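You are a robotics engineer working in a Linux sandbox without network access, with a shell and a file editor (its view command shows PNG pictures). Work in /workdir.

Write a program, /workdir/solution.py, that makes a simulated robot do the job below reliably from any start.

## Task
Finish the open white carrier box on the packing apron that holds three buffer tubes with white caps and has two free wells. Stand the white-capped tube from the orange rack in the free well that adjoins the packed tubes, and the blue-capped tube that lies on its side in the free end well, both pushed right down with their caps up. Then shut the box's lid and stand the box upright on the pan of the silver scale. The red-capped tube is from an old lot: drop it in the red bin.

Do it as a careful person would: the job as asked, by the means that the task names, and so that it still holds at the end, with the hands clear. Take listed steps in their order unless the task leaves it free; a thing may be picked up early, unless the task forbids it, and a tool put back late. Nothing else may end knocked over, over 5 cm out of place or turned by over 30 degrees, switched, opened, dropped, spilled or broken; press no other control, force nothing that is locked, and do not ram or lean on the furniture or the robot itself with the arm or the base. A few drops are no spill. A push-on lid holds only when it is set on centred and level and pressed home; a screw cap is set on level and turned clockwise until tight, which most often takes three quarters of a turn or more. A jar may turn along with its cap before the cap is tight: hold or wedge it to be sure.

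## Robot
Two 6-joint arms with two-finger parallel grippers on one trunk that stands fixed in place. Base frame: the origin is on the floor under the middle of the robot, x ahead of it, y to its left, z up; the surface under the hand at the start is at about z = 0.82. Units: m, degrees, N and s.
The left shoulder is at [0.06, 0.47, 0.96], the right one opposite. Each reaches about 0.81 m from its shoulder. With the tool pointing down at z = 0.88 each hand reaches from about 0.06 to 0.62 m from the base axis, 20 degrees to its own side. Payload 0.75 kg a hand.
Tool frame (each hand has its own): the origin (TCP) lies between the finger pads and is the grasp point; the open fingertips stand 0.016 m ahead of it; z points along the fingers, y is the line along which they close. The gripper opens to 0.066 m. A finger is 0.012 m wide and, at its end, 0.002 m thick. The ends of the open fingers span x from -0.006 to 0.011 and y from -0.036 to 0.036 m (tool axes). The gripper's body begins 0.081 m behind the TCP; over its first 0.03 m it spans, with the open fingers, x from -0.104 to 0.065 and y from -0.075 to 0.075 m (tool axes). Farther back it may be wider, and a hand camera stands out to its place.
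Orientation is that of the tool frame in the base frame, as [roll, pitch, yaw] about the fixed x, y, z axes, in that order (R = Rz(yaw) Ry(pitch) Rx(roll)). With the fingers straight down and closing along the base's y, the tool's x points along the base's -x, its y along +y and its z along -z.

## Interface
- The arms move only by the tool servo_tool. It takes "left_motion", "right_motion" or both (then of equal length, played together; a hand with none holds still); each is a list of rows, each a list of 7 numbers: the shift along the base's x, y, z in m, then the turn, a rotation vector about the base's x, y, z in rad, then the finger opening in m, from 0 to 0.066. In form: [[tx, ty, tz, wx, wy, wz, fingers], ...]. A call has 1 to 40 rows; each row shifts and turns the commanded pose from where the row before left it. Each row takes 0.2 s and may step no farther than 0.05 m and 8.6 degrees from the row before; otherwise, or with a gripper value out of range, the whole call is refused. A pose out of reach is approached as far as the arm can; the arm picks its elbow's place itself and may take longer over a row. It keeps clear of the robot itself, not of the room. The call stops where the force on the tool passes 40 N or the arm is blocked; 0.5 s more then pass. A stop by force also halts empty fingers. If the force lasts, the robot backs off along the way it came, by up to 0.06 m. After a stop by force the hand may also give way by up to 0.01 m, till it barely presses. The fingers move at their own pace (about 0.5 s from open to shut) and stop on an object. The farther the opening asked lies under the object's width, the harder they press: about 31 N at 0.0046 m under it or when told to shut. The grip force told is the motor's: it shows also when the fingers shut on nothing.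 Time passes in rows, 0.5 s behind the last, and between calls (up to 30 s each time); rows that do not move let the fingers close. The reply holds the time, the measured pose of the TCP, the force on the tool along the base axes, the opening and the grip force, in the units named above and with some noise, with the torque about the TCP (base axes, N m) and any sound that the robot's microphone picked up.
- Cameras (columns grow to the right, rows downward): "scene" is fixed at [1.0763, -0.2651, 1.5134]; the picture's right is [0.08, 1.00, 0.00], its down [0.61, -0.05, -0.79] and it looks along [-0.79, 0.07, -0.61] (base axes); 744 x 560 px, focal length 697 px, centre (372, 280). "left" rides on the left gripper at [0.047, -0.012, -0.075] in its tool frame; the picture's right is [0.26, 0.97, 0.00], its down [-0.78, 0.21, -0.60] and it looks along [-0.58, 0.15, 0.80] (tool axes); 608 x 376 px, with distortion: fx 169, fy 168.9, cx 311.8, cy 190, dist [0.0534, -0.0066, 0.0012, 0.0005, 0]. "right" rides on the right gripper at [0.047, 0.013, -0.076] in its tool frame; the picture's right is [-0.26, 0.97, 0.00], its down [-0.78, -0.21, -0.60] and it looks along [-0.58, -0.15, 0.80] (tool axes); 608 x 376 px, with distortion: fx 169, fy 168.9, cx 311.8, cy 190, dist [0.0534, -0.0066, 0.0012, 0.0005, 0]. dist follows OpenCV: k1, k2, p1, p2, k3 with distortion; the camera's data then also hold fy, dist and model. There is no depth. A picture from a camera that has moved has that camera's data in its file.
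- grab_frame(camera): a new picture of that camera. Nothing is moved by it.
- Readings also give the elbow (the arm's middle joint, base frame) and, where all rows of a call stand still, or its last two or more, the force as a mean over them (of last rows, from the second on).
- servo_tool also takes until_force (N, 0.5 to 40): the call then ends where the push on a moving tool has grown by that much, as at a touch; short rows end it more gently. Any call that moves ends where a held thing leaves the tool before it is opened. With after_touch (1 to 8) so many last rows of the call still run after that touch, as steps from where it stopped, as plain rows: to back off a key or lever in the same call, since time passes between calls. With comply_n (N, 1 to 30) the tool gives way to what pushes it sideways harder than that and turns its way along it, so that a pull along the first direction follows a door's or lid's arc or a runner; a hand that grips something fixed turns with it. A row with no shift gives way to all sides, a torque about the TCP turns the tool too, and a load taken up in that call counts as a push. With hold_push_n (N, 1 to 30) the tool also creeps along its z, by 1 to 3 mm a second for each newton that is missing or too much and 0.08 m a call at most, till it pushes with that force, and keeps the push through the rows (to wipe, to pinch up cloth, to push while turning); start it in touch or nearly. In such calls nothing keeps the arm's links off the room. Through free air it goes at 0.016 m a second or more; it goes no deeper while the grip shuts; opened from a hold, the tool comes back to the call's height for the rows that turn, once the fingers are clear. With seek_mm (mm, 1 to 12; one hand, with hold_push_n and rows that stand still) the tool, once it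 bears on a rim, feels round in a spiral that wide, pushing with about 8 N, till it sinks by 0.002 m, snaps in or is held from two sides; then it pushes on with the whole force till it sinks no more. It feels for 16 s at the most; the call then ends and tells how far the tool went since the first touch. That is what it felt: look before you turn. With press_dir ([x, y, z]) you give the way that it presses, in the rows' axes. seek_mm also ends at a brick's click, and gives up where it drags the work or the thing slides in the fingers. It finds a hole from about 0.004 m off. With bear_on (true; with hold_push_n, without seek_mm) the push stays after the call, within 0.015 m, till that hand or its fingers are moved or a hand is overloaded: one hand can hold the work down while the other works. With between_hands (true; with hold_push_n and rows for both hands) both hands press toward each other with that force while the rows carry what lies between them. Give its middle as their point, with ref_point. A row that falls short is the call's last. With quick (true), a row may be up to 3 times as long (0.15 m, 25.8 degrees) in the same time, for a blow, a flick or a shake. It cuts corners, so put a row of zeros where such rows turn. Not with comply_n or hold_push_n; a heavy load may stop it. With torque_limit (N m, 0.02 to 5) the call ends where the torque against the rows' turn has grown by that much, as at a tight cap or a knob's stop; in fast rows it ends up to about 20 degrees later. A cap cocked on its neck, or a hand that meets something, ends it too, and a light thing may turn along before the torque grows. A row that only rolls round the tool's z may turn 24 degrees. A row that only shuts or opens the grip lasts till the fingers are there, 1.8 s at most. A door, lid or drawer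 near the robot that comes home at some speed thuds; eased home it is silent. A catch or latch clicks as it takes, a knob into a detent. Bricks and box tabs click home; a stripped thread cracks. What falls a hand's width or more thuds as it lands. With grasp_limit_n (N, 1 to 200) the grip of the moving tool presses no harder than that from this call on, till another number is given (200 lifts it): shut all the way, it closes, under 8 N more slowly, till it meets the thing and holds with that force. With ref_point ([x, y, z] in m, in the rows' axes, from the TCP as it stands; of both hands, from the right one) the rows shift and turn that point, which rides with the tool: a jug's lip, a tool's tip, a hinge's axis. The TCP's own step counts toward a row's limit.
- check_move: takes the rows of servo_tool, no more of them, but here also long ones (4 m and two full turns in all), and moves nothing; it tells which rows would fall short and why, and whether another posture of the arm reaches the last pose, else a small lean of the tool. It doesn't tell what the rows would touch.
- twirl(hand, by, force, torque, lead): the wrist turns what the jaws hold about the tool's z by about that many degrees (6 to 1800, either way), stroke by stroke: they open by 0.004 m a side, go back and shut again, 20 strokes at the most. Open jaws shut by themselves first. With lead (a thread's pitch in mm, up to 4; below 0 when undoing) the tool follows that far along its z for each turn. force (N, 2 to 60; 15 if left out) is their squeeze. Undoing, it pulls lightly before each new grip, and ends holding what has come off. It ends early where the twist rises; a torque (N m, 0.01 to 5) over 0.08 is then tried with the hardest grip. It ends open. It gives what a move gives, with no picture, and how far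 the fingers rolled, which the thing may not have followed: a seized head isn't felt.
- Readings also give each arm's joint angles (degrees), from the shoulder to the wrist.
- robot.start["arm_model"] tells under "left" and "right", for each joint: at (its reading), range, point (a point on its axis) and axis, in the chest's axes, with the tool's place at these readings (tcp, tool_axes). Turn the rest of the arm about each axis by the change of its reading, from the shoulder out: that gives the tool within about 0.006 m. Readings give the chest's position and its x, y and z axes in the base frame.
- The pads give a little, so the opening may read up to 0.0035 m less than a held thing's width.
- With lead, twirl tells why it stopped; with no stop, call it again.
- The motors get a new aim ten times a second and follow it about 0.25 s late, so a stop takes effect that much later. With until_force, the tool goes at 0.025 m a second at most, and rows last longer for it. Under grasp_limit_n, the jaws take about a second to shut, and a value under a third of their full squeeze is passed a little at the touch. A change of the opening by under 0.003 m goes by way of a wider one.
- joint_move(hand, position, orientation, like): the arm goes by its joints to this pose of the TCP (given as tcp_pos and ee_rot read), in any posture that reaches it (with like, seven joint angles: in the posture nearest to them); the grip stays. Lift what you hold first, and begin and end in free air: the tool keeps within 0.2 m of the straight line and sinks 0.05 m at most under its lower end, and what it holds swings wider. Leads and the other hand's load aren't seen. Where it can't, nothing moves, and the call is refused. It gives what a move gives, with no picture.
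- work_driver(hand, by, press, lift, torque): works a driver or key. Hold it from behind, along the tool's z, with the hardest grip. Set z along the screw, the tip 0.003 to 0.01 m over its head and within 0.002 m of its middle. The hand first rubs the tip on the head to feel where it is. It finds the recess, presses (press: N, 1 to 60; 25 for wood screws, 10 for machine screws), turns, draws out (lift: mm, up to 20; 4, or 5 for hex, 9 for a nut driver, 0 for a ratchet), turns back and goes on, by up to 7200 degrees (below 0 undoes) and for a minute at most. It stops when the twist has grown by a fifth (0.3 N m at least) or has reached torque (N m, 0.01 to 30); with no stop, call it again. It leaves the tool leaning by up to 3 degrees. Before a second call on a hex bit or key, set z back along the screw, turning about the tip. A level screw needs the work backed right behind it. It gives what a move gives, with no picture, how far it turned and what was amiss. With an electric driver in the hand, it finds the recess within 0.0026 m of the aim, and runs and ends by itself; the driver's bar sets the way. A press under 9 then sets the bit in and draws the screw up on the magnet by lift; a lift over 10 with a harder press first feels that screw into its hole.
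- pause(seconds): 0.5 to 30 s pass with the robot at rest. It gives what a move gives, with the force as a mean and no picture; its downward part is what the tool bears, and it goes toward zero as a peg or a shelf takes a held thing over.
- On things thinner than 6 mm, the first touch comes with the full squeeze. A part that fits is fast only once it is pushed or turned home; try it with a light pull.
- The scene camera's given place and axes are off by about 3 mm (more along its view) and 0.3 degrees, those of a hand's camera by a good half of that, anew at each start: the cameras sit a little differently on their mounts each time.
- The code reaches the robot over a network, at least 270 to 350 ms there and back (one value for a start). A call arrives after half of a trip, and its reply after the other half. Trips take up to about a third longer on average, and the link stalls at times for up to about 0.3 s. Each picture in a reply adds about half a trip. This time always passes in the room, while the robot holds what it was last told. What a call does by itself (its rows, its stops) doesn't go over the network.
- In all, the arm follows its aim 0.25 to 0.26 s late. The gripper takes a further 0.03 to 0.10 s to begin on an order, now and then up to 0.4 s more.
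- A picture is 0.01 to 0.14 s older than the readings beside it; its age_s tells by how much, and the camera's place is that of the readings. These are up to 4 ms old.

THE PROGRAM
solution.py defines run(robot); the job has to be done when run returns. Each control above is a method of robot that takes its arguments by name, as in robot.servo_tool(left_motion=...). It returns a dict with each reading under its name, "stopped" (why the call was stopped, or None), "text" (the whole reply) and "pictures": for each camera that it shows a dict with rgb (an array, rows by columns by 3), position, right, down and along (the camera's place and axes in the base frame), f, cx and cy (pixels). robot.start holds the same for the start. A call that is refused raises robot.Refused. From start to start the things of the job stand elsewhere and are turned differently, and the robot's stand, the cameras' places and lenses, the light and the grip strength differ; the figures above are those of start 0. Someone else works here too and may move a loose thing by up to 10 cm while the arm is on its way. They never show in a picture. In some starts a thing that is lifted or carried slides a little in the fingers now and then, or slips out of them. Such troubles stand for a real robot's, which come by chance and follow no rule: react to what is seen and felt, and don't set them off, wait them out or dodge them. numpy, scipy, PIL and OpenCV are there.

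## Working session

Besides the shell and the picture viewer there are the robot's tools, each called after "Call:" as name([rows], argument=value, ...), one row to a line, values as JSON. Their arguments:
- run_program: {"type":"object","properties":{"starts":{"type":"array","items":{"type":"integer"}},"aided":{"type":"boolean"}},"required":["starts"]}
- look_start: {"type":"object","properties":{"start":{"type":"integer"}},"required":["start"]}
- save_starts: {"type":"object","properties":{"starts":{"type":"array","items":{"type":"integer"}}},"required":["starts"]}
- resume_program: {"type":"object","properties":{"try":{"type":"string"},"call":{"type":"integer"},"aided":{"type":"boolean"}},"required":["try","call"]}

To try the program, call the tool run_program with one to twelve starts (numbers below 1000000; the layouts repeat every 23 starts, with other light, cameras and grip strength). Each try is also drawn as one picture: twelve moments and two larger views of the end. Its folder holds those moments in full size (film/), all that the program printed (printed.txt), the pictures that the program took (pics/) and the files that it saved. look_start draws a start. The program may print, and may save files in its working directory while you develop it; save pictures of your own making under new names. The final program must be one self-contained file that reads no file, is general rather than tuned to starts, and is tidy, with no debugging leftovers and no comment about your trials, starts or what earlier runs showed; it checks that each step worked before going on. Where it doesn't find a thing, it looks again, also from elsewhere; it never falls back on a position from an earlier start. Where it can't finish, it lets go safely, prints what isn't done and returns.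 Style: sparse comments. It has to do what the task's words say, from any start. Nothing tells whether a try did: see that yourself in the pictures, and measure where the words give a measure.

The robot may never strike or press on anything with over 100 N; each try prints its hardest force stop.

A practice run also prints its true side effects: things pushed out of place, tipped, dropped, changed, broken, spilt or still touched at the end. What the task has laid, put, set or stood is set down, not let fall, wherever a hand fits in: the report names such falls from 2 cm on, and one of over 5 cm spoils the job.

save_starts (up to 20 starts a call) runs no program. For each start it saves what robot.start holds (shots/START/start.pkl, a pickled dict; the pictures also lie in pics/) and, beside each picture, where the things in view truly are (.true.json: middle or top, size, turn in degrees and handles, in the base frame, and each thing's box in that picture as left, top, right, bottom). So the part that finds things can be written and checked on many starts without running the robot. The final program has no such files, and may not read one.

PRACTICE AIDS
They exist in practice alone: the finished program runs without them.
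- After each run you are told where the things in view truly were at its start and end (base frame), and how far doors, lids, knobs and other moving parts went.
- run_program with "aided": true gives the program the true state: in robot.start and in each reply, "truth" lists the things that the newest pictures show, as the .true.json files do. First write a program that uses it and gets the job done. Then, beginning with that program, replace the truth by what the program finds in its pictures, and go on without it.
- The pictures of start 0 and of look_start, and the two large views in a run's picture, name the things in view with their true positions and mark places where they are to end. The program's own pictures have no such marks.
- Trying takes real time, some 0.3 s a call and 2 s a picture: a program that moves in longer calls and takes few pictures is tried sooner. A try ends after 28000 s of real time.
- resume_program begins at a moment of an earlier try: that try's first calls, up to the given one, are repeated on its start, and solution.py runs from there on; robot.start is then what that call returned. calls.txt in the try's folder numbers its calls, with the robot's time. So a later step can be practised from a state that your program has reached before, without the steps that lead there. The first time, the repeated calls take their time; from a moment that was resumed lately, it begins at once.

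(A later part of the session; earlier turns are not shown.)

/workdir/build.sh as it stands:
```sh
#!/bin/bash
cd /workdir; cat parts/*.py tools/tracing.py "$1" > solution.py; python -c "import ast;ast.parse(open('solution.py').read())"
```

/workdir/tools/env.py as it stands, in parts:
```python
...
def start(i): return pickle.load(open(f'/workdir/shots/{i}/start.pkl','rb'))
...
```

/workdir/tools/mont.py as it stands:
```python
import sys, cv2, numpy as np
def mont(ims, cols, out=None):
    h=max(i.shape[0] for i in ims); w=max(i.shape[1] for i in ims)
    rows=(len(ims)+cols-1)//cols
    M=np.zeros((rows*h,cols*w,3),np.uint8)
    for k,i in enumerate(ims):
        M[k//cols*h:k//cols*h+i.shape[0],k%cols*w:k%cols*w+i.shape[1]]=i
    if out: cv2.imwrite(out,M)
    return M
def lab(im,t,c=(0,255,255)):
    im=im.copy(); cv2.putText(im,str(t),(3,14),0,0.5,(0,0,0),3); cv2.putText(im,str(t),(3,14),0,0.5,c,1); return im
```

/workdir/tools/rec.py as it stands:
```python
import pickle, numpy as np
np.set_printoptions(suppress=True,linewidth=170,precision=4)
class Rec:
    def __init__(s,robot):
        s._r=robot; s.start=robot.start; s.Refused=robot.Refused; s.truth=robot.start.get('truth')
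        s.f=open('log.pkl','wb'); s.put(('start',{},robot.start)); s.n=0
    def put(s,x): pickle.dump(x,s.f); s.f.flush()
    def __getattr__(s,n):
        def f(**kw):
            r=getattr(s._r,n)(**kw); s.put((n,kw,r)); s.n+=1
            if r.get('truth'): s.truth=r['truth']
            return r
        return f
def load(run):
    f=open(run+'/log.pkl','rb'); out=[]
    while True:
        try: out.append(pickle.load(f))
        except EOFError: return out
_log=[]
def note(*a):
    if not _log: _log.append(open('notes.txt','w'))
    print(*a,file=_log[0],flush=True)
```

```bash
cd /workdir && cat parts/g_job.py tools/tracing.py exp2.py
```

```text
# ---------------------------------------------------------------- the job

GRIP = np.array([3.3, 0, 11]) * MM
CAPS = {"white": None, "blue": BLUE, "red": RED}
WELLS = {"white": -PITCH * Y, "blue": -2 * PITCH * Y}


def standing(shift, yaw):
    """Covariance of a thing that stands on the bench."""
    return spread([shift, shift, 0.2 * MM], [0.15, 0.15, yaw])


def cheapest(options, what, most=12):
    cost, *choice = min(options, key=lambda option: option[0], default=(np.inf,))
    PLAN(what, cost, choice)
    if not cost < most:
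        raise Failed(f"no way to {what}")
    return choice


def holding(R, place, point=GRIP):
    """The tool's pose with these axes that has a point of the tool at a place."""
    return Pose(place - R @ point, R)


class Job:
    def __init__(self, rig):
        self.rig, self.world, self.arms = rig, rig.world, list(rig.arms.values())
        self.packed, self.lid = 3, 120.0

    def shape(self, name):
        if name in CAPS:
            return self.tube_outline(name)
        return {"box": box_shape(self.packed, self.lid), "spare box": box_shape(0), "rack": rack_shape,
                "scale": scale_shape}[name]

    def tube_outline(self, name):
        box, rack = (self.world.between(other, name)[0] for other in ("box", "rack"))
        plates = [(box @ corner, box.R @ u, box.R @ v) for corner, u, v in box_plates(self.lid)]
        plates.append((rack @ (-RACK_X, -RACK_Y, RACK_TOP), 2 * RACK_X * rack.R[:, 0], 2 * RACK_Y * rack.R[:, 1]))
        sunk = np.abs(rack.inv.p[:2]) < (RACK_X, RACK_Y)

        def shape(eye):
            rows = clear_of_plates(tube_shape(CAPS[name])(eye), eye, plates)
            return rows[(rack.inv @ rows[:, :3])[:, 2] > RACK_TOP] if sunk.all() else rows

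        return shape

    def in_sight(self, view, name, share=0.6):
        pose, view.pose = self.world.pose(name), self.world.pose(view.camera)
        rows = self.shape(name)(pose.inv @ view.pose.p)
        return len(in_picture(view, pose, rows)[0]) > share * len(rows)

    def survey(self, view, names=("rack", "scale", "box", "spare box")):
        for name in names:
            if name in self.world.value and self.in_sight(view, name):
                self.rig.observe(view, name, self.shape(name))
        return view

    # ------------------------------------------------------------ picking a tube up

    def grasps(self, name, leans):
        """Ways to take a tube by its cap: (lean from its axis, the tool's axes)."""
        axis = self.world.pose(name).R[:, 2]
        if axis[2] > 0.7:
            return [(lean, aligning(Z, axis) @ tool_axes(head, lean)) for lean in leans[0] for head in range(-180, 180, 10)]
        return [(lean, tool_axes(heading(-axis), 90 - lean, 180)) for lean in leans[1]]

    def over_well(self, name, held, head, height):
        """The tool's pose that has the held tube's tip at a height over its well, the cap a little off the lid."""
        box, axis = self.world.pose("box"), unit([-0.05, 0, 1])
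        R = tool_axes(head, angle(held.R[:, 2], -Z))
        return box @ holding(aligning(R @ held.R[:, 2], axis) @ R, WELLS[name] + height * Z, held @ TIP)

    def ways_in(self, arm, name, held):
        distance, tips = self.rig.surroundings(arm, [name]), finger_points(0.016)
        return [(self.rig.cost(arm, self.over_well(name, held, head, 0.031), distance, tips, 0.0) + (head / 70) ** 2, head)
                for head in range(-60, 61, 10)]

    def plan_pick(self, name):
        cap, options = self.world.pose(name).p, []
        for arm in self.arms:
            distance, tips, inserts = self.rig.surroundings(arm, [name]), finger_points(0.024), {}
            for lean, R in self.grasps(name, ((35, 45, 55), (62, 66, 70))):
                cost = self.rig.cost(arm, holding(R, cap), distance, tips, 0.002)
                if cost < np.inf:
                    if lean not in inserts:
                        inserts[lean] = min(self.ways_in(arm, name, Pose(GRIP, tool_axes(0, lean).T)))[0]
                    options.append((cost + inserts[lean], arm, R))
        return cheapest(options, f"take the {name} tube")

    def pick(self, name):
        arm, R = self.plan_pick(name)
        self.rig.park(self.rig.other(arm))
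        lying = self.world.pose(name).R[2, 2] < 0.7
        back = unit(Z - R[:, 2])
        for way in (0.06, 0.025, 0.009):
            cap = self.world.pose(name)
            if lying:
                R = about(Z, heading(-cap.R[:, 2]) - heading(R[:, 0])) @ R
            goal = holding(R, cap.p + way * back)
            if way > 0.05:
                self.rig.travel(arm, arm.joints(goal), 0.045)
            else:
                arm.move(goal, 0.01, opening=0.028)
            view = self.survey(self.rig.look(arm.side))
            self.rig.observe(view, name, self.shape(name), 0.3)
            note('cap in tool', fmt(self.world.between(name, arm.side)[0].p), self.world.pose(name) @ (-0.019 * Z))
        arm.settle(holding(R, self.world.pose(name).p - lying * 0.7 * MM * Z), 1.1 * MM, point=GRIP)
        note('width', arm.grip(0), arm.value('grip_force'), fmt(self.world.between(name, arm.side)[0].p))
        held = self.world.between(name, arm.side)[0]
        axes = tool_axes(0, angle(held.R[:, 2], -Z)).T
        self.world.put(name, Pose(held.p * (1, 0, 1), axes), spread([0.001, 0.3 * MM, 0.001], [1, 2.5, 0.01]), arm.side)
        arm.move(arm.tool.shifted(0.04 * Z), 0.007)
        self.rig.observe(self.survey(self.rig.look(arm.side)), name, self.shape(name), 0.3, [SLIP])
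        note('held', fmt(self.world.value[name].p), angle(self.world.value[name].R[:, 2], -Z))
        return arm

    # ------------------------------------------------------------ standing it in its well

    def post_watcher(self, arm, postures, target, across):
        """Puts the hand's camera where it sees the target from the side of the other hand's heading."""
        camera, tips, options = self.world.value[arm.camera], finger_points(OPEN), []
        distance = self.rig.surroundings(arm, others=postures)
        for swing in (-120, -100, -80, -60, 60, 80, 100, 120):
            for dip in (25, 37, 50):
                sight = about(Z, across + swing) @ about(Y, dip) @ X
                if sight @ self.world.pose("box").R[:, 0] < -0.15:
                    continue
                for roll in (180, 135, -135, 90, -90, 0):
                    R = tool_axes(across + swing, 98 - dip, roll)
                    R = aligning(R @ unit([-0.16, -10 * camera.p[1], 1]), sight) @ R
                    for far in (0.125, 0.16, 0.2):
                        goal = holding(R, target - far * sight, camera.p)
                        cost = ((abs(swing) - 90) / 50) ** 2 + ((dip - 45) / 25) ** 2 + 10 * (far - 0.125)
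                        options.append((cost + self.rig.cost(arm, goal, distance, tips, 0.015), goal, swing, dip, roll, far))
        goal = cheapest(options, "watch the box")[0]
        self.rig.travel(arm, arm.joints(goal), OPEN)

    def track(self, arm, name):
        """Looks at the box and the held tube with both hands' cameras; gives the tip's place over its well."""
        self.world.blur("box", standing(0.3 * MM, 0.3))
        self.world.blur(name, SLIP / 100)
        views = [self.rig.look(hand.side) for hand in (arm, self.rig.other(arm))]
        for view in views:
            self.rig.observe(view, "box", self.shape("box"), wider=[standing(0.003, 3)])
        for view in views:
            self.rig.observe(view, name, self.shape(name), 0.4, [SLIP])
        tube = self.world.between(name, "box")[0]
        note('tip', fmt(tube @ TIP - WELLS[name]), np.degrees(tube.R[:2, 2]).round(1), 'F', arm.value('ft_force'), TRUTH(self.rig, '', self.world.pose(name) @ (-0.019 * Z)), TRUTH(self.rig, 'carrier', self.world.pose('box').p), TRUTH(self.rig, 'box lid', self.world.pose('box').p))
        return tube @ TIP - WELLS[name]

    def insert(self, arm, name):
        head, = cheapest(self.ways_in(arm, name, self.world.value[name]), f"put the {name} tube in")

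        def at(height):
            return self.over_well(name, self.world.value[name], head, height)

        box = self.world.pose("box")
        postures = [arm.q] + [arm.joints(at(height)) for height in (0.024, 0.07)]
        self.post_watcher(self.rig.other(arm), postures, box @ (WELLS[name] + 0.052 * Z), box.yaw + head)
        self.survey(self.rig.look(self.rig.other(arm).side))
        self.rig.travel(arm, postures[-1])
        self.track(arm, name)
        for attempt in range(6):
            arm.move(at(0.05), 0.008)
            self.track(arm, name)
            arm.move(at(0.04), 0.005)
            for _ in range(3):
                arm.settle(at(WELL_MOUTH + 0.003), np.array([0.4, 0.4, 1.2]) * MM, 5, self.world.value[name] @ TIP)
                if np.abs(self.track(arm, name)[:2]).max() < 0.55 * MM:
                    break
            arm.move(at(WELL_MOUTH - 0.004), 0.003)
            if self.track(arm, name)[2] < WELL_MOUTH - 0.0015:
                break
        arm.move(at(0.021), 0.003)
        self.track(arm, name)
        arm.grip(0.0165)
        self.world.put(name, Pose(WELLS[name] + WELL_FLOOR * Z - TIP), spread(0.4 * MM, 1), "box")
        self.packed += 1
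        arm.move(arm.tool.shifted(0.03 * Z - 0.025 * about(Z, box.yaw + head) @ X), 0.008)
        for hand in self.arms:
            self.rig.observe(self.rig.look(hand.side), "box", self.shape("box"), wider=[standing(0.003, 3)])
        note(TRUTH(self.rig, '', self.world.pose(name) @ (-0.019 * Z)), TRUTH(self.rig, 'carrier', self.world.pose('box').p), TRUTH(self.rig, 'box lid', self.world.pose('box').p))


SLIP = spread([0.002, 0.3 * MM, 0.002], [1.5, 6, 0.01])
# development only: appended to the program
import sys; sys.path.insert(0,'/workdir/tools')
from rec import Rec,note
from mont import lab
import os
_n=[0]
def fmt(d): return '[%s]'%' '.join('%.1f'%x for x in np.asarray(d)*np.r_[[1e3]*3,[57.3]*3][:len(d)])
def TRACE(rig,view,name,shape,found,least):
    k=getattr(rig.robot,'n',0); _n[0]+=1
    note('  see',k,view.camera[:-7],name,'%.2f/%.2f'%(found.score,found.merit),'n%d'%found.seen,fmt(found.revision[2]),'wide' if np.ndim(found.loose) else '','' if found.merit>least else 'REJECT')
    import pickle
    with open('seen.pkl','ab') as f: pickle.dump((k,view.camera,name,found.merit,(view.pose.p,view.pose.R),(found.pose.p,found.pose.R),np.packbits(view.free)),f)
    rows,at,_,_=in_picture(view,found.pose,shape(found.pose.inv@view.pose.p))
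    if not len(at): return
    c=(at.min(0)+at.max(0))/2; half=(at.max(0)-at.min(0)).max()/2+14; size=360; s=size/(2*half)
    M=np.array([[s,0,size/2-s*c[0]],[0,s,size/2-s*c[1]]])
    im=cv2.warpAffine(np.ascontiguousarray(view.rgb[...,::-1]),M,(size,size),flags=cv2.INTER_CUBIC)
    for u in at: cv2.circle(im,tuple(np.round((M@[*u,1])*16).astype(int)),16,(0,160,0) if found.merit>least else (0,0,255),-1,cv2.LINE_AA,4)
    os.makedirs('tr',exist_ok=True)
    cv2.imwrite('tr/%03d_%03d_%s_%s.jpg'%(k,_n[0],view.camera[0],name.replace(' ','')),lab(im,'%d %s %s %.2f'%(k,view.camera[0],name,found.merit)))
def tlist(T): return T['things'] if isinstance(T,dict) else T
def MISS(arm,miss): note('    miss',arm.side[0],fmt(miss),arm.rig.state['stopped'] or '')
def TRUTH(rig,name,near=None):
    T=[t for t in tlist(getattr(rig.robot,'truth',None) or []) if t['name'].startswith(name)]
    if near is not None and T: T=[min(T,key=lambda t:norm(np.array(t.get('centre',t.get('top')))-near))]
    return [(t.get('centre',t.get('top')),t.get('tilt',t.get('now')),t.get('yaw')) for t in T]
def PLAN(what,cost,choice): note('PLAN',what,'%.2f'%cost,[getattr(c,'side',None) or (np.round(c,2).tolist() if np.ndim(c)==0 and not isinstance(c,Pose) else ('h%.0f l%.0f'%(heading(c[:,2]),angle(c[:,2],-Z)) if np.ndim(c)==2 else '')) for c in choice])
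def from_truth(job,T):
    W=job.world; T=tlist(T); by=[t for t in T if t['name']=='check scale'][0]['centre'][1]+.26
    W.put('box',flat(.4,by,BENCH,0),standing(.01,5)); W.put('spare box',flat(.55,by-.08,BENCH+.006,0),standing(.01,5))
    W.put('rack',flat(.6453,by-.2448,BENCH,86),standing(.01,5)); W.put('scale',flat(.35,by-.26,BENCH,0),standing(.01,5))
    b=[t for t in T if t['name']=='reject bin'][0]; W.put('bin',flat(*b['centre'][:2],BENCH,b['yaw']),standing(.003,3))
    W.put('white',Pose(np.array((.052,.013,.003))-TIP),spread([.0007,.0007,.0003],[1,1,.1]),'rack')
    W.put('blue',Pose((.433,by-.172,BENCH+.0065),tool_axes(-90,92)),spread([.0003,.003,.003],[4,.3,.01]))

def run(robot):
    robot=Rec(robot); rig=Rig(robot); job=Job(rig); from_truth(job,robot.start['truth'])
    job.survey(rig.look('scene',robot.start['pictures']['scene']))
    for a in job.arms:
        v=rig.look(a.side,robot.start['pictures'][a.side]); rig.calibrate(a,v); job.survey(v)
    for name in ('white','blue'):
        job.insert(job.pick(name),name)
    import pickle; pickle.dump(({k:((v.p,v.R) if isinstance(v,Pose) else v) for k,v in rig.world.value.items()},rig.world.parent,rig.world.cov,[(a.play.state,a.play.cov,a.command.p,a.command.R,a.opening) for a in job.arms],robot.n),open('world.pkl','wb'))
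```

```bash
cd /workdir && cat tools/rec.py tools/env.py tools/tr.py tools/tab.py; python - <<'E'
import json
T=json.load(open('shots/20/pics/000_scene.true.json'))
T=T['things'] if isinstance(T,dict) else T
for t in T: print({k:v for k,v in t.items() if k!='box'})
E
```

```text
import pickle, numpy as np
np.set_printoptions(suppress=True,linewidth=170,precision=4)
class Rec:
    def __init__(s,robot):
        s._r=robot; s.start=robot.start; s.Refused=robot.Refused; s.truth=robot.start.get('truth')
        s.f=open('log.pkl','wb'); s.put(('start',{},robot.start)); s.n=0
    def put(s,x): pickle.dump(x,s.f); s.f.flush()
    def __getattr__(s,n):
        def f(**kw):
            r=getattr(s._r,n)(**kw); s.put((n,kw,r)); s.n+=1
            if r.get('truth'): s.truth=r['truth']
            return r
        return f
def load(run):
    f=open(run+'/log.pkl','rb'); out=[]
    while True:
        try: out.append(pickle.load(f))
        except EOFError: return out
_log=[]
def note(*a):
    if not _log: _log.append(open('notes.txt','w'))
    print(*a,file=_log[0],flush=True)
import sys,glob,pickle,json,time; sys.path.insert(0,'/workdir/tools')
from rec import load
from mont import mont,lab
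for _f in sorted(glob.glob('/workdir/parts/*.py')): exec(compile(open(_f).read(),_f,'exec'))
def start(i): return pickle.load(open(f'/workdir/shots/{i}/start.pkl','rb'))
def readpose(s,h): return Pose(s[h+'_tcp_pos'],Rotation.from_euler('xyz',s[h+'_ee_rot'],degrees=True).as_matrix())
def frames(run):
    L=load(run); st=L[0][2]; out=[]
    for k,(n,kw,r) in enumerate(L):
        if 'left_tcp_pos' in r: st=r
        if n=='grab_frame': out.append((k,kw['camera'],r['pictures'][kw['camera']],st,r.get('truth')))
    return out
def bgr(v): return np.ascontiguousarray(v.rgb[...,::-1])
def overlay(v,items,k=4,pad=25,size=None):
    """items: (shape,pose,colour)"""
    pts=[(in_picture(v,p,s(p.inv@v.pose.p))[1],c) for s,p,c in items]
    allp=np.vstack([p for p,c in pts]+[np.zeros((0,2))])
    if not len(allp): allp=np.array([[300,180.]])
    c=(allp.min(0)+allp.max(0))/2; half=(allp.max(0)-allp.min(0)).max()/2+pad
    size=size or 480; k=size/(2*half)
    M=np.array([[k,0,size/2-k*c[0]],[0,k,size/2-k*c[1]]])
    im=cv2.warpAffine(bgr(v),M,(size,size),flags=cv2.INTER_CUBIC)
    for p,col in pts:
        for u in p: cv2.circle(im,tuple(np.round((M@[*u,1])*16).astype(int)),20,col,-1,cv2.LINE_AA,4)
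    return im
def tlist(T): return T['things'] if isinstance(T,dict) else T
def truebox(T):
    t=[t for t in tlist(T) if t['name']=='carrier box' and abs(t['foot_top_z'][0]-.826)>.002 and t['centre'][0]<.52][0]
    return flat(*t['centre'][:2],t['foot_top_z'][0],t['yaw']+90)
def rect(v,P,z,w,h,k=3000,grid=True):
    xs=(np.arange(int(w*k))+.5)/k-w/2; ys=(np.arange(int(h*k))+.5)/k-h/2
    g=np.stack(np.meshgrid(xs,-ys),-1); g=np.dstack([g,np.full(g.shape[:2],z)])
    px=v.project(P@g).astype(np.float32)
    im=cv2.remap(bgr(v),px,None,cv2.INTER_CUBIC)
    if grid:
      for i in range(-10,11):
        for j in range(-10,11):
            cv2.circle(im,(int((w/2+i*.01)*k),int((h/2+j*.01)*k)),1 if i and j else 2,(255,0,0),-1)
    return im
def moved(shape,P):
    def f(eye):
        r=shape(P.inv@eye).copy(); r[:,:3]=P@r[:,:3]; r[:,3:6]=r[:,3:6]@P.R.T; r[:,6:9]=r[:,6:9]@P.R.T; return r
    return f
def world_shape(by):
    S=[moved(box_shape(),flat(.4,by,.82,0)),moved(box_shape(0),flat(.55,by-.08,.826,0)),moved(rack_shape,flat(.6453,by-.2448,.82,86)),moved(scale_shape,flat(.35,by-.26,.82,0))]
    return lambda eye: np.vstack([s(eye) for s in S])
def carried(cov,source,target):
    A=carrier(source,target); return A@cov@A.T
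import sys,glob,cv2
sys.path.insert(0,'/workdir/tools')
from mont import mont
run,pat=sys.argv[1],sys.argv[2]; lo,hi=(int(sys.argv[3]),int(sys.argv[4])) if len(sys.argv)>4 else (0,9999); size=int(sys.argv[5]) if len(sys.argv)>5 else 300
import re
fs=[f for f in sorted(glob.glob(f'/workdir/runs/{run}*/tr/*.jpg')) if re.search(pat,f.split('/')[-1]) and lo<=int(f.split('/')[-1][:3])<=hi]
cols=1800//size
if len(fs)>cols*4: fs=[fs[round(i*(len(fs)-1)/(cols*4-1))] for i in range(cols*4)]
mont([cv2.resize(cv2.imread(f),(size,size),interpolation=cv2.INTER_AREA) for f in fs],min(cols,len(fs)),'/workdir/v/a.png')
import json,pickle,sys
import numpy as np
def things(i):
    out=[]
    for c in ('scene','left','right'):
        for t in json.load(open(f'/workdir/shots/{i}/pics/000_{c}.true.json'))['things']:
            t.pop('box',None)
            if t not in out: out.append(t)
    return out
if __name__=='__main__':
  names=set()
  for i in range(0,40):
    T=things(i); s=pickle.load(open(f'shots/{i}/start.pkl','rb'))
    names|={t['name'] for t in T}
    def g(n,f=lambda t:True):
        r=[t for t in T if t['name'].startswith(n) and f(t)]
        return (r[0].get('centre',r[0].get('top')),r[0].get('yaw')) if r else None
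    b=g('carrier box',lambda t:t['foot_top_z'][0]<0.823)
    print(i,'box',b,'blue',g('loose'),'red',g('red-c'),'wh',g('packed',lambda t:t['centre'][0]>b[0][0]+.1),'bin',g('reject'),'pan',g('check scale pan'))
    print('     L',s['left_tcp_pos'],'R',s['right_tcp_pos'],'cam',s['pictures']['scene']['position'],s['pictures']['scene']['f'],s['pictures']['left']['f'],s['pictures']['right']['f'], s['arm_model']['left']['point'][1],s['chest position'])
  print(names)
{'name': 'packed small tube', 'centre': [0.636, 0.138, 0.846], 'size': [0.013, 0.013, 0.047], 'yaw': -90.0, 'tilt': 0, 'foot_top_z': [0.823, 0.87]}
{'name': 'fourth well of the carrier box in dial pocket 3', 'top': [0.4, 0.315, 0.822], 'size': [0.012, 0.012], 'yaw': -90.0}
{'name': 'loose small tube', 'centre': [0.433, 0.177, 0.826], 'size': [0.013, 0.013, 0.047], 'yaw': 0.0, 'tilt': 88, 'foot_top_z': [0.817, 0.834]}
{'name': 'last well of the carrier box in dial pocket 3', 'top': [0.4, 0.3, 0.822], 'size': [0.012, 0.012], 'yaw': -90.0}
{'name': 'box lid', 'centre': [0.417, 0.33, 0.883], 'handles': [[0.423, 0.33, 0.89]], 'moves': 'turns', 'axis': [0.0, 1.0, 0.0], 'pivot': [0.411, 0.33, 0.871], 'now': 120.0, 'shut_open': [0.0, 115.0]}
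{'name': 'carrier box', 'centre': [0.4, 0.33, 0.845], 'size': [0.08, 0.022, 0.051], 'yaw': -90.0, 'tilt': 0, 'foot_top_z': [0.82, 0.871]}
{'name': 'check scale pan', 'top': [0.368, 0.07, 0.838], 'size': [0.116, 0.075], 'yaw': -90.0}
{'name': 'red-capped old-lot tube', 'centre': [0.53, -0.081, 0.83], 'size': [0.013, 0.013, 0.047], 'yaw': -101.0, 'tilt': 88, 'foot_top_z': [0.821, 0.838]}
{'name': 'reject bin', 'centre': [0.303, -0.179, 0.855], 'size': [0.1, 0.14, 0.07], 'yaw': 35.0, 'tilt': 0, 'foot_top_z': [0.82, 0.89], 'handles': [[0.342, -0.234, 0.854]]}
{'name': 'print button', 'centre': [0.513, -0.315, 0.9], 'handles': [[0.513, -0.315, 0.904]], 'moves': 'slides', 'axis': [0.0, 0.0, -1.0], 'now': -0.0, 'shut_open': [0.0, 0.004]}
{'name': 'label printer plug', 'centre': [0.602, -0.477, 0.872], 'size': [0.036, 0.04, 0.043], 'yaw': -90.0, 'tilt': 89, 'foot_top_z': [0.852, 0.893]}
{'name': 'label printer cord', 'centre': [0.546, -0.422, 0.831], 'corners': [[0.594, -0.474, 0.83], [0.535, -0.335, 0.832], [0.535, -0.335, 0.832], [0.585, -0.477, 0.828]], 'top_z': 0.843}
{'name': 'shipping carton left flap', 'centre': [0.462, -0.719, 0.904], 'handles': [[0.462, -0.717, 0.922]], 'moves': 'turns', 'axis': [-1.0, -0.03, 0.0], 'pivot': [0.462, -0.722, 0.88], 'now': 7.0, 'shut_open': [-90.0, 60.0]}
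{'name': 'printer lid', 'centre': [0.591, -0.285, 0.902], 'handles': [[0.54, -0.285, 0.905]], 'moves': 'turns', 'axis': [0.0, 1.0, 0.0], 'pivot': [0.635, -0.285, 0.896], 'now': -0.0, 'shut_open': [0.0, 105.0]}
{'name': 'label printer', 'centre': [0.551, -0.285, 0.857], 'size': [0.1, 0.168, 0.075], 'yaw': -90.0, 'tilt': 0, 'foot_top_z': [0.82, 0.895]}
{'name': 'packed small tube', 'centre': [0.4, 0.36, 0.845], 'size': [0.013, 0.013, 0.047], 'yaw': -90.0, 'tilt': 0, 'foot_top_z': [0.822, 0.869]}
```

View /workdir/shots/20/pics/000_scene.png

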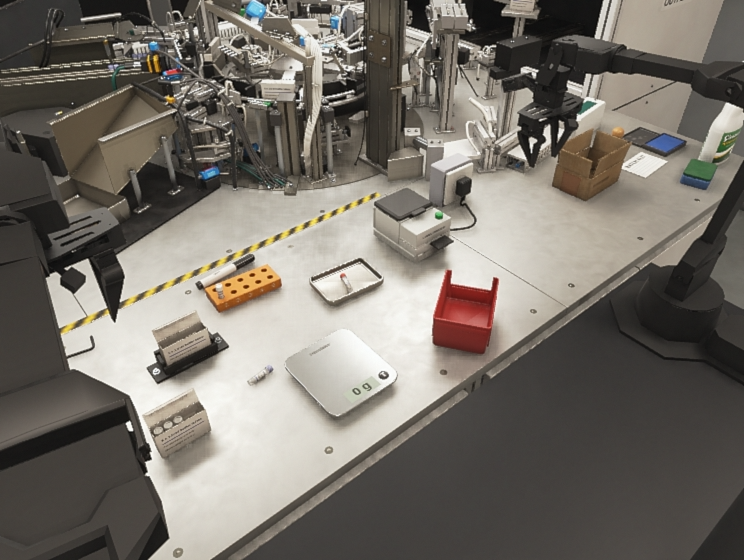

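```bash
cd /workdir && python - <<'E'
s=open('tools/tracing.py').read()
s=s.replace("by=[t for t in T if t['name']=='check scale'][0]['centre'][1]+.26","by=[t.get('centre',t.get('top')) for t in T if t['name'].startswith('check scale') and 'button' not in t['name'] and 'tare' not in t['name']][0][1]+.26")
open('tools/tracing.py','w').write(s)
E
python - <<'E'
import pickle
for i in (0,3,20,2):
    s=pickle.load(open(f'/workdir/shots/{i}/start.pkl','rb'))
    import json
    print(i,[ (t['name'],t.get('centre',t.get('top'))) for c in ('scene','left','right') for t in json.load(open(f'/workdir/shots/{i}/pics/000_{c}.true.json'))['things'] if 'scale' in t['name']])
E
./build.sh exp2.py
```

```text
0 [('check scale pan', [0.368, -0.18, 0.838]), ('check scale tare button', [0.292, -0.225, 0.839]), ('check scale', [0.35, -0.18, 0.829]), ('check scale pan', [0.368, -0.18, 0.838]), ('check scale tare button', [0.292, -0.225, 0.839]), ('check scale', [0.35, -0.18, 0.829]), ('check scale pan', [0.368, -0.18, 0.838]), ('check scale tare button', [0.292, -0.225, 0.839]), ('check scale', [0.35, -0.18, 0.829])]
3 [('check scale pan', [0.368, -0.13, 0.838]), ('check scale tare button', [0.292, -0.175, 0.839]), ('check scale', [0.35, -0.13, 0.829]), ('check scale pan', [0.368, -0.13, 0.838]), ('check scale tare button', [0.292, -0.175, 0.839]), ('check scale', [0.35, -0.13, 0.829]), ('check scale pan', [0.368, -0.13, 0.838]), ('check scale tare button', [0.292, -0.175, 0.839]), ('check scale', [0.35, -0.13, 0.829])]
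20 [('check scale pan', [0.368, 0.07, 0.838]), ('check scale pan', [0.368, 0.07, 0.838]), ('check scale pan', [0.368, 0.07, 0.838])]
2 [('check scale pan', [0.368, -0.23, 0.838]), ('check scale tare button', [0.292, -0.275, 0.839]), ('check scale', [0.35, -0.23, 0.829]), ('check scale pan', [0.368, -0.23, 0.838]), ('check scale tare button', [0.292, -0.275, 0.839]), ('check scale', [0.35, -0.23, 0.829]), ('check scale pan', [0.368, -0.23, 0.838]), ('check scale tare button', [0.292, -0.275, 0.839]), ('check scale', [0.35, -0.23, 0.829])]
```

Call:
run_program(starts=[0,3,20], aided=true)

```text
start 0: the program ran to its end; ended at 202 s after 84 calls; force stops 0; side effects: none; picture: runs/012_start0/film.png
truly, at the start (base frame, m): packed small tube middle [0.636, -0.112, 0.846], turned -90.0 degrees; fourth well of the carrier box in dial pocket 3 top [0.4, 0.065, 0.822], turned -90.0 degrees; loose small tube middle [0.433, -0.073, 0.826], turned 0.0 degrees; last well of the carrier box in dial pocket 3 top [0.4, 0.05, 0.822], turned -90.0 degrees; box lid middle [0.417, 0.08, 0.883], turned to 120.0 degrees (shut 0.0, open 115.0); carrier box middle [0.4, 0.08, 0.845], turned -90.0 degrees; check scale pan top [0.368, -0.18, 0.838], turned -90.0 degrees; red-capped old-lot tube middle [0.53, -0.331, 0.83], turned -101.0 degrees; reject bin middle [0.351, -0.458, 0.855], turned 18.0 degrees; packed small tube middle [0.4, 0.08, 0.845], turned -16.0 degrees; packed small tube middle [0.4, 0.095, 0.845], turned -53.0 degrees; packed small tube middle [0.4, 0.11, 0.845], turned -90.0 degrees; check scale tare button middle [0.292, -0.225, 0.839], slid to -0.0 (shut 0.0, open 0.002); check scale middle [0.35, -0.18, 0.829], turned -90.0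 degrees; box lid middle [0.567, 0.0, 0.889], turned to 120.0 degrees (shut 0.0, open 115.0); carrier box middle [0.55, 0.0, 0.851], turned -90.0 degrees
truly, at the end (base frame, m): packed small tube middle [0.4, 0.066, 0.845], turned -126.0 degrees; fourth well of the carrier box in dial pocket 3 top [0.399, 0.065, 0.822], turned -91.0 degrees; loose small tube middle [0.446, -0.14, 0.826], turned 6.0 degrees; last well of the carrier box in dial pocket 3 top [0.399, 0.05, 0.822], turned -91.0 degrees; box lid middle [0.417, 0.08, 0.883], turned to 120.0 degrees (shut 0.0, open 115.0); carrier box middle [0.4, 0.08, 0.845], turned -91.0 degrees; check scale pan top [0.367, -0.181, 0.838], turned -90.0 degrees; red-capped old-lot tube middle [0.53, -0.331, 0.83], turned -101.0 degrees; reject bin middle [0.351, -0.458, 0.855], turned 18.0 degrees; packed small tube middle [0.4, 0.11, 0.845], turned -91.0 degrees; packed small tube middle [0.4, 0.095, 0.845], turned -54.0 degrees; packed small tube middle [0.4, 0.08, 0.845], turned -17.0 degrees; carrier box middle [0.55, 0.0, 0.851], turned -90.0 degrees; box lid middle [0.567, 0.0, 0.889], turned to 120.0 degrees (shut 0.0, open 115.0); check scale middle [0.349, -0.181, 0.829], turned -90.0 degrees; hex key middle [0.7, 0.16, 0.822], turned -100.0 degrees
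truly, parts that move: box lid turns from 0 (shut) to 115 (open) degrees: 120 at the start, 120 to 120 on the way, 120 at the end; check scale tare button slides from 0 (shut) to 2 (open) mm: -0 at the start, -0 to -0 on the way, -0 at the end; box lid turns from 0 (shut) to 115 (open) degrees: 120 at the start, 120 to 120 on the way, 120 at the end; box lid turns from 0 (shut) to 115 (open) degrees: 120 at the start, 120 to 120 on the way, 120 at the end; index button slides from 0 (shut) to 4 (open) mm: -0 at the start, -0 to -0 on the way, -0 at the end; reset button slides from 0 (shut) to 4 (open) mm: -0 at the start, -0 to -0 on the way, -0 at the end; emergency stop button slides from 0 (shut) to 7 (open) mm: 0 at the start, 0 to 0 on the way, 0 at the end; main switch turns from 0 (shut) to 90 (open) degrees: 90 at the start, 90 to 90 on the way, 90 at the end

start 3: the program ran to its end; ended at 367 s after 160 calls; force stops 0; side effects: none; picture: runs/012_start3/film.png
truly, at the start (base frame, m): packed small tube middle [0.636, -0.062, 0.846], turned -90.0 degrees; fourth well of the carrier box in dial pocket 3 top [0.4, 0.115, 0.822], turned -90.0 degrees; loose small tube middle [0.433, -0.023, 0.826], turned 0.0 degrees; last well of the carrier box in dial pocket 3 top [0.4, 0.1, 0.822], turned -90.0 degrees; box lid middle [0.417, 0.13, 0.883], turned to 120.0 degrees (shut 0.0, open 115.0); carrier box middle [0.4, 0.13, 0.845], turned -90.0 degrees; check scale pan top [0.368, -0.13, 0.838], turned -90.0 degrees; red-capped old-lot tube middle [0.53, -0.281, 0.83], turned -101.0 degrees; reject bin middle [0.298, -0.388, 0.855], turned -175.0 degrees; check scale tare button middle [0.292, -0.175, 0.839], slid to -0.0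 (shut 0.0, open 0.002); check scale middle [0.35, -0.13, 0.829], turned -90.0 degrees; packed small tube middle [0.4, 0.13, 0.845], turned -16.0 degrees; packed small tube middle [0.4, 0.145, 0.845], turned -53.0 degrees; packed small tube middle [0.4, 0.16, 0.845], turned -90.0 degrees; box lid middle [0.567, 0.05, 0.889], turned to 120.0 degrees (shut 0.0, open 115.0); carrier box middle [0.55, 0.05, 0.851], turned -90.0 degrees
truly, at the end (base frame, m): packed small tube middle [0.4, 0.117, 0.845], turned -76.0 degrees; fourth well of the carrier box in dial pocket 3 top [0.4, 0.117, 0.822], turned -91.0 degrees; loose small tube middle [0.4, 0.102, 0.845], turned 34.0 degrees; last well of the carrier box in dial pocket 3 top [0.399, 0.102, 0.822], turned -91.0 degrees; box lid middle [0.417, 0.132, 0.883], turned to 120.3 degrees (shut 0.0, open 115.0); carrier box middle [0.4, 0.132, 0.845], turned -91.0 degrees; check scale pan top [0.368, -0.13, 0.838], turned -90.0 degrees; red-capped old-lot tube middle [0.53, -0.281, 0.83], turned -101.0 degrees; reject bin middle [0.298, -0.388, 0.855], turned -175.0 degrees; packed small tube middle [0.4, 0.163, 0.845], turned -91.0 degrees; packed small tube middle [0.4, 0.147, 0.845], turned -54.0 degrees; packed small tube middle [0.4, 0.132, 0.845], turned -17.0 degrees; carrier box middle [0.55, 0.05, 0.851], turned -90.0 degrees; box lid middle [0.567, 0.05, 0.889], turned to 120.0 degrees (shut 0.0, open 115.0); check scale middle [0.35, -0.13, 0.829], turned -90.0 degrees; check scale tare button middle [0.292, -0.175, 0.839], slid to -0.0 (shut 0.0, open 0.002)
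truly, parts that move: box lid turns from 0 (shut) to 115 (open) degrees: 120 at the start, 120 to 120.2 on the way, 120.2 at the end; check scale tare button slides from 0 (shut) to 2 (open) mm: -0 at the start, -0 to -0 on the way, -0 at the end; box lid turns from 0 (shut) to 115 (open) degrees: 120 at the start, 120 to 120 on the way, 120 at the end; box lid turns from 0 (shut) to 115 (open) degrees: 120 at the start, 120 to 120 on the way, 120 at the end; index button slides from 0 (shut) to 4 (open) mm: -0 at the start, -0 to -0 on the way, -0 at the end; check button slides from 0 (shut) to 4 (open) mm: -0 at the start, -0 to -0 on the way, -0 at the end; hood light switch turns from 0 (shut) to 90 (open) degrees: 90 at the start, 90 to 90 on the way, 90 at the end; box lid turns from 0 (shut) to 115 (open) degrees: 120 at the start, 120 to 120.2 on the way, 120.2 at the end

start 20: the program crashed; ended at 40 s after 14 calls; force stops 0; side effects: packed dial box1 is still touched; picture: runs/012_start20/film.png
truly, at the start (base frame, m): packed small tube middle [0.636, 0.138, 0.846], turned -90.0 degrees; fourth well of the carrier box in dial pocket 3 top [0.4, 0.315, 0.822], turned -90.0 degrees; loose small tube middle [0.433, 0.177, 0.826], turned 0.0 degrees; last well of the carrier box in dial pocket 3 top [0.4, 0.3, 0.822], turned -90.0 degrees; box lid middle [0.417, 0.33, 0.883], turned to 120.0 degrees (shut 0.0, open 115.0); carrier box middle [0.4, 0.33, 0.845], turned -90.0 degrees; check scale pan top [0.368, 0.07, 0.838], turned -90.0 degrees; red-capped old-lot tube middle [0.53, -0.081, 0.83], turned -101.0 degrees; reject bin middle [0.303, -0.179, 0.855], turned 35.0 degrees; print button middle [0.513, -0.315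, 0.9], slid to -0.0 (shut 0.0, open 0.004); label printer plug middle [0.602, -0.477, 0.872], turned -90.0 degrees; label printer cord middle [0.546, -0.422, 0.831]; shipping carton left flap middle [0.462, -0.719, 0.904], turned to 7.0 degrees (shut -90.0, open 60.0); printer lid middle [0.591, -0.285, 0.902], turned to -0.0 degrees (shut 0.0, open 105.0); label printer middle [0.551, -0.285, 0.857], turned -90.0 degrees; packed small tube middle [0.4, 0.36, 0.845], turned -90.0 degrees
truly, at the end (base frame, m): packed small tube middle [0.637, 0.137, 0.884], turned -90.0 degrees; loose small tube middle [0.433, 0.177, 0.826], turned 0.0 degrees; box lid middle [0.417, 0.33, 0.883], turned to 120.0 degrees (shut 0.0, open 115.0); carrier box middle [0.4, 0.33, 0.845], turned -90.0 degrees; check scale pan top [0.368, 0.07, 0.838], turned -90.0 degrees; red-capped old-lot tube middle [0.53, -0.081, 0.83], turned -101.0 degrees; reject bin middle [0.303, -0.179, 0.855], turned 35.0 degrees; tube rack middle [0.645, 0.085, 0.831], turned -94.0 degrees; marker pen middle [0.715, 0.085, 0.829], turned -84.0 degrees; box lid middle [0.567, 0.25, 0.889], turned to 120.0 degrees (shut 0.0, open 115.0); steel tray middle [0.535, -0.085, 0.828], turned -95.0 degrees; hex key middle [0.7, 0.41, 0.822], turned -100.0 degrees; check scale middle [0.35, 0.07, 0.829], turned -90.0 degrees; packed small tube middle [0.4, 0.36, 0.845], turned -90.0 degrees; print button middle [0.513, -0.315, 0.9], slid to -0.0 (shut 0.0, open 0.004); shipping carton left flap middle [0.462, -0.719, 0.904], turned to 7.0 degrees (shut -90.0, open 60.0)
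truly, parts that move: box lid turns from 0 (shut) to 115 (open) degrees: 120 at the start, 120 to 120 on the way, 120 at the end; print button slides from 0 (shut) to 4 (open) mm: -0 at the start, -0 to -0 on the way, -0 at the end; shipping carton left flap turns from -90 (shut) to 60 (open) degrees: 7 at the start, 7 to 7 on the way, 7 at the end; printer lid turns from 0 (shut) to 105 (open) degrees: -0 at the start, -0 to -0 on the way, -0 at the end; box lid turns from 0 (shut) to 115 (open) degrees: 120 at the start, 120 to 120 on the way, 120 at the end; box lid turns from 0 (shut) to 115 (open) degrees: 120 at the start, 120 to 120 on the way, 120 at the end
Traceback (most recent call last):
  File "solution.py", line 1188, in run
    job.insert(job.pick(name),name)
    ~~~~~~~~~~^^^^^^^^^^^^^^^^^^^^^
  File "solution.py", line 1120, in insert
    self.post_watcher(self.rig.other(arm), postures, box @ (WELLS[name] + 0.052 * Z), box.yaw + head)
    ~~~~~~~~~~~~~~~~~^^^^^^^^^^^^^^^^^^^^^^^^^^^^^^^^^^^^^^^^^^^^^^^^^^^^^^^^^^^^^^^^^^^^^^^^^^^^^^^^
  File "solution.py", line 1097, in post_watcher
    self.rig.travel(arm, arm.joints(goal), OPEN)
    ~~~~~~~~~~~~~~~^^^^^^^^^^^^^^^^^^^^^^^^^^^^^
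  File "solution.py", line 947, in travel
    raise Failed(f"no clear way for the {arm.side} arm")
<run_path>.Failed: no clear way for the right arm
```

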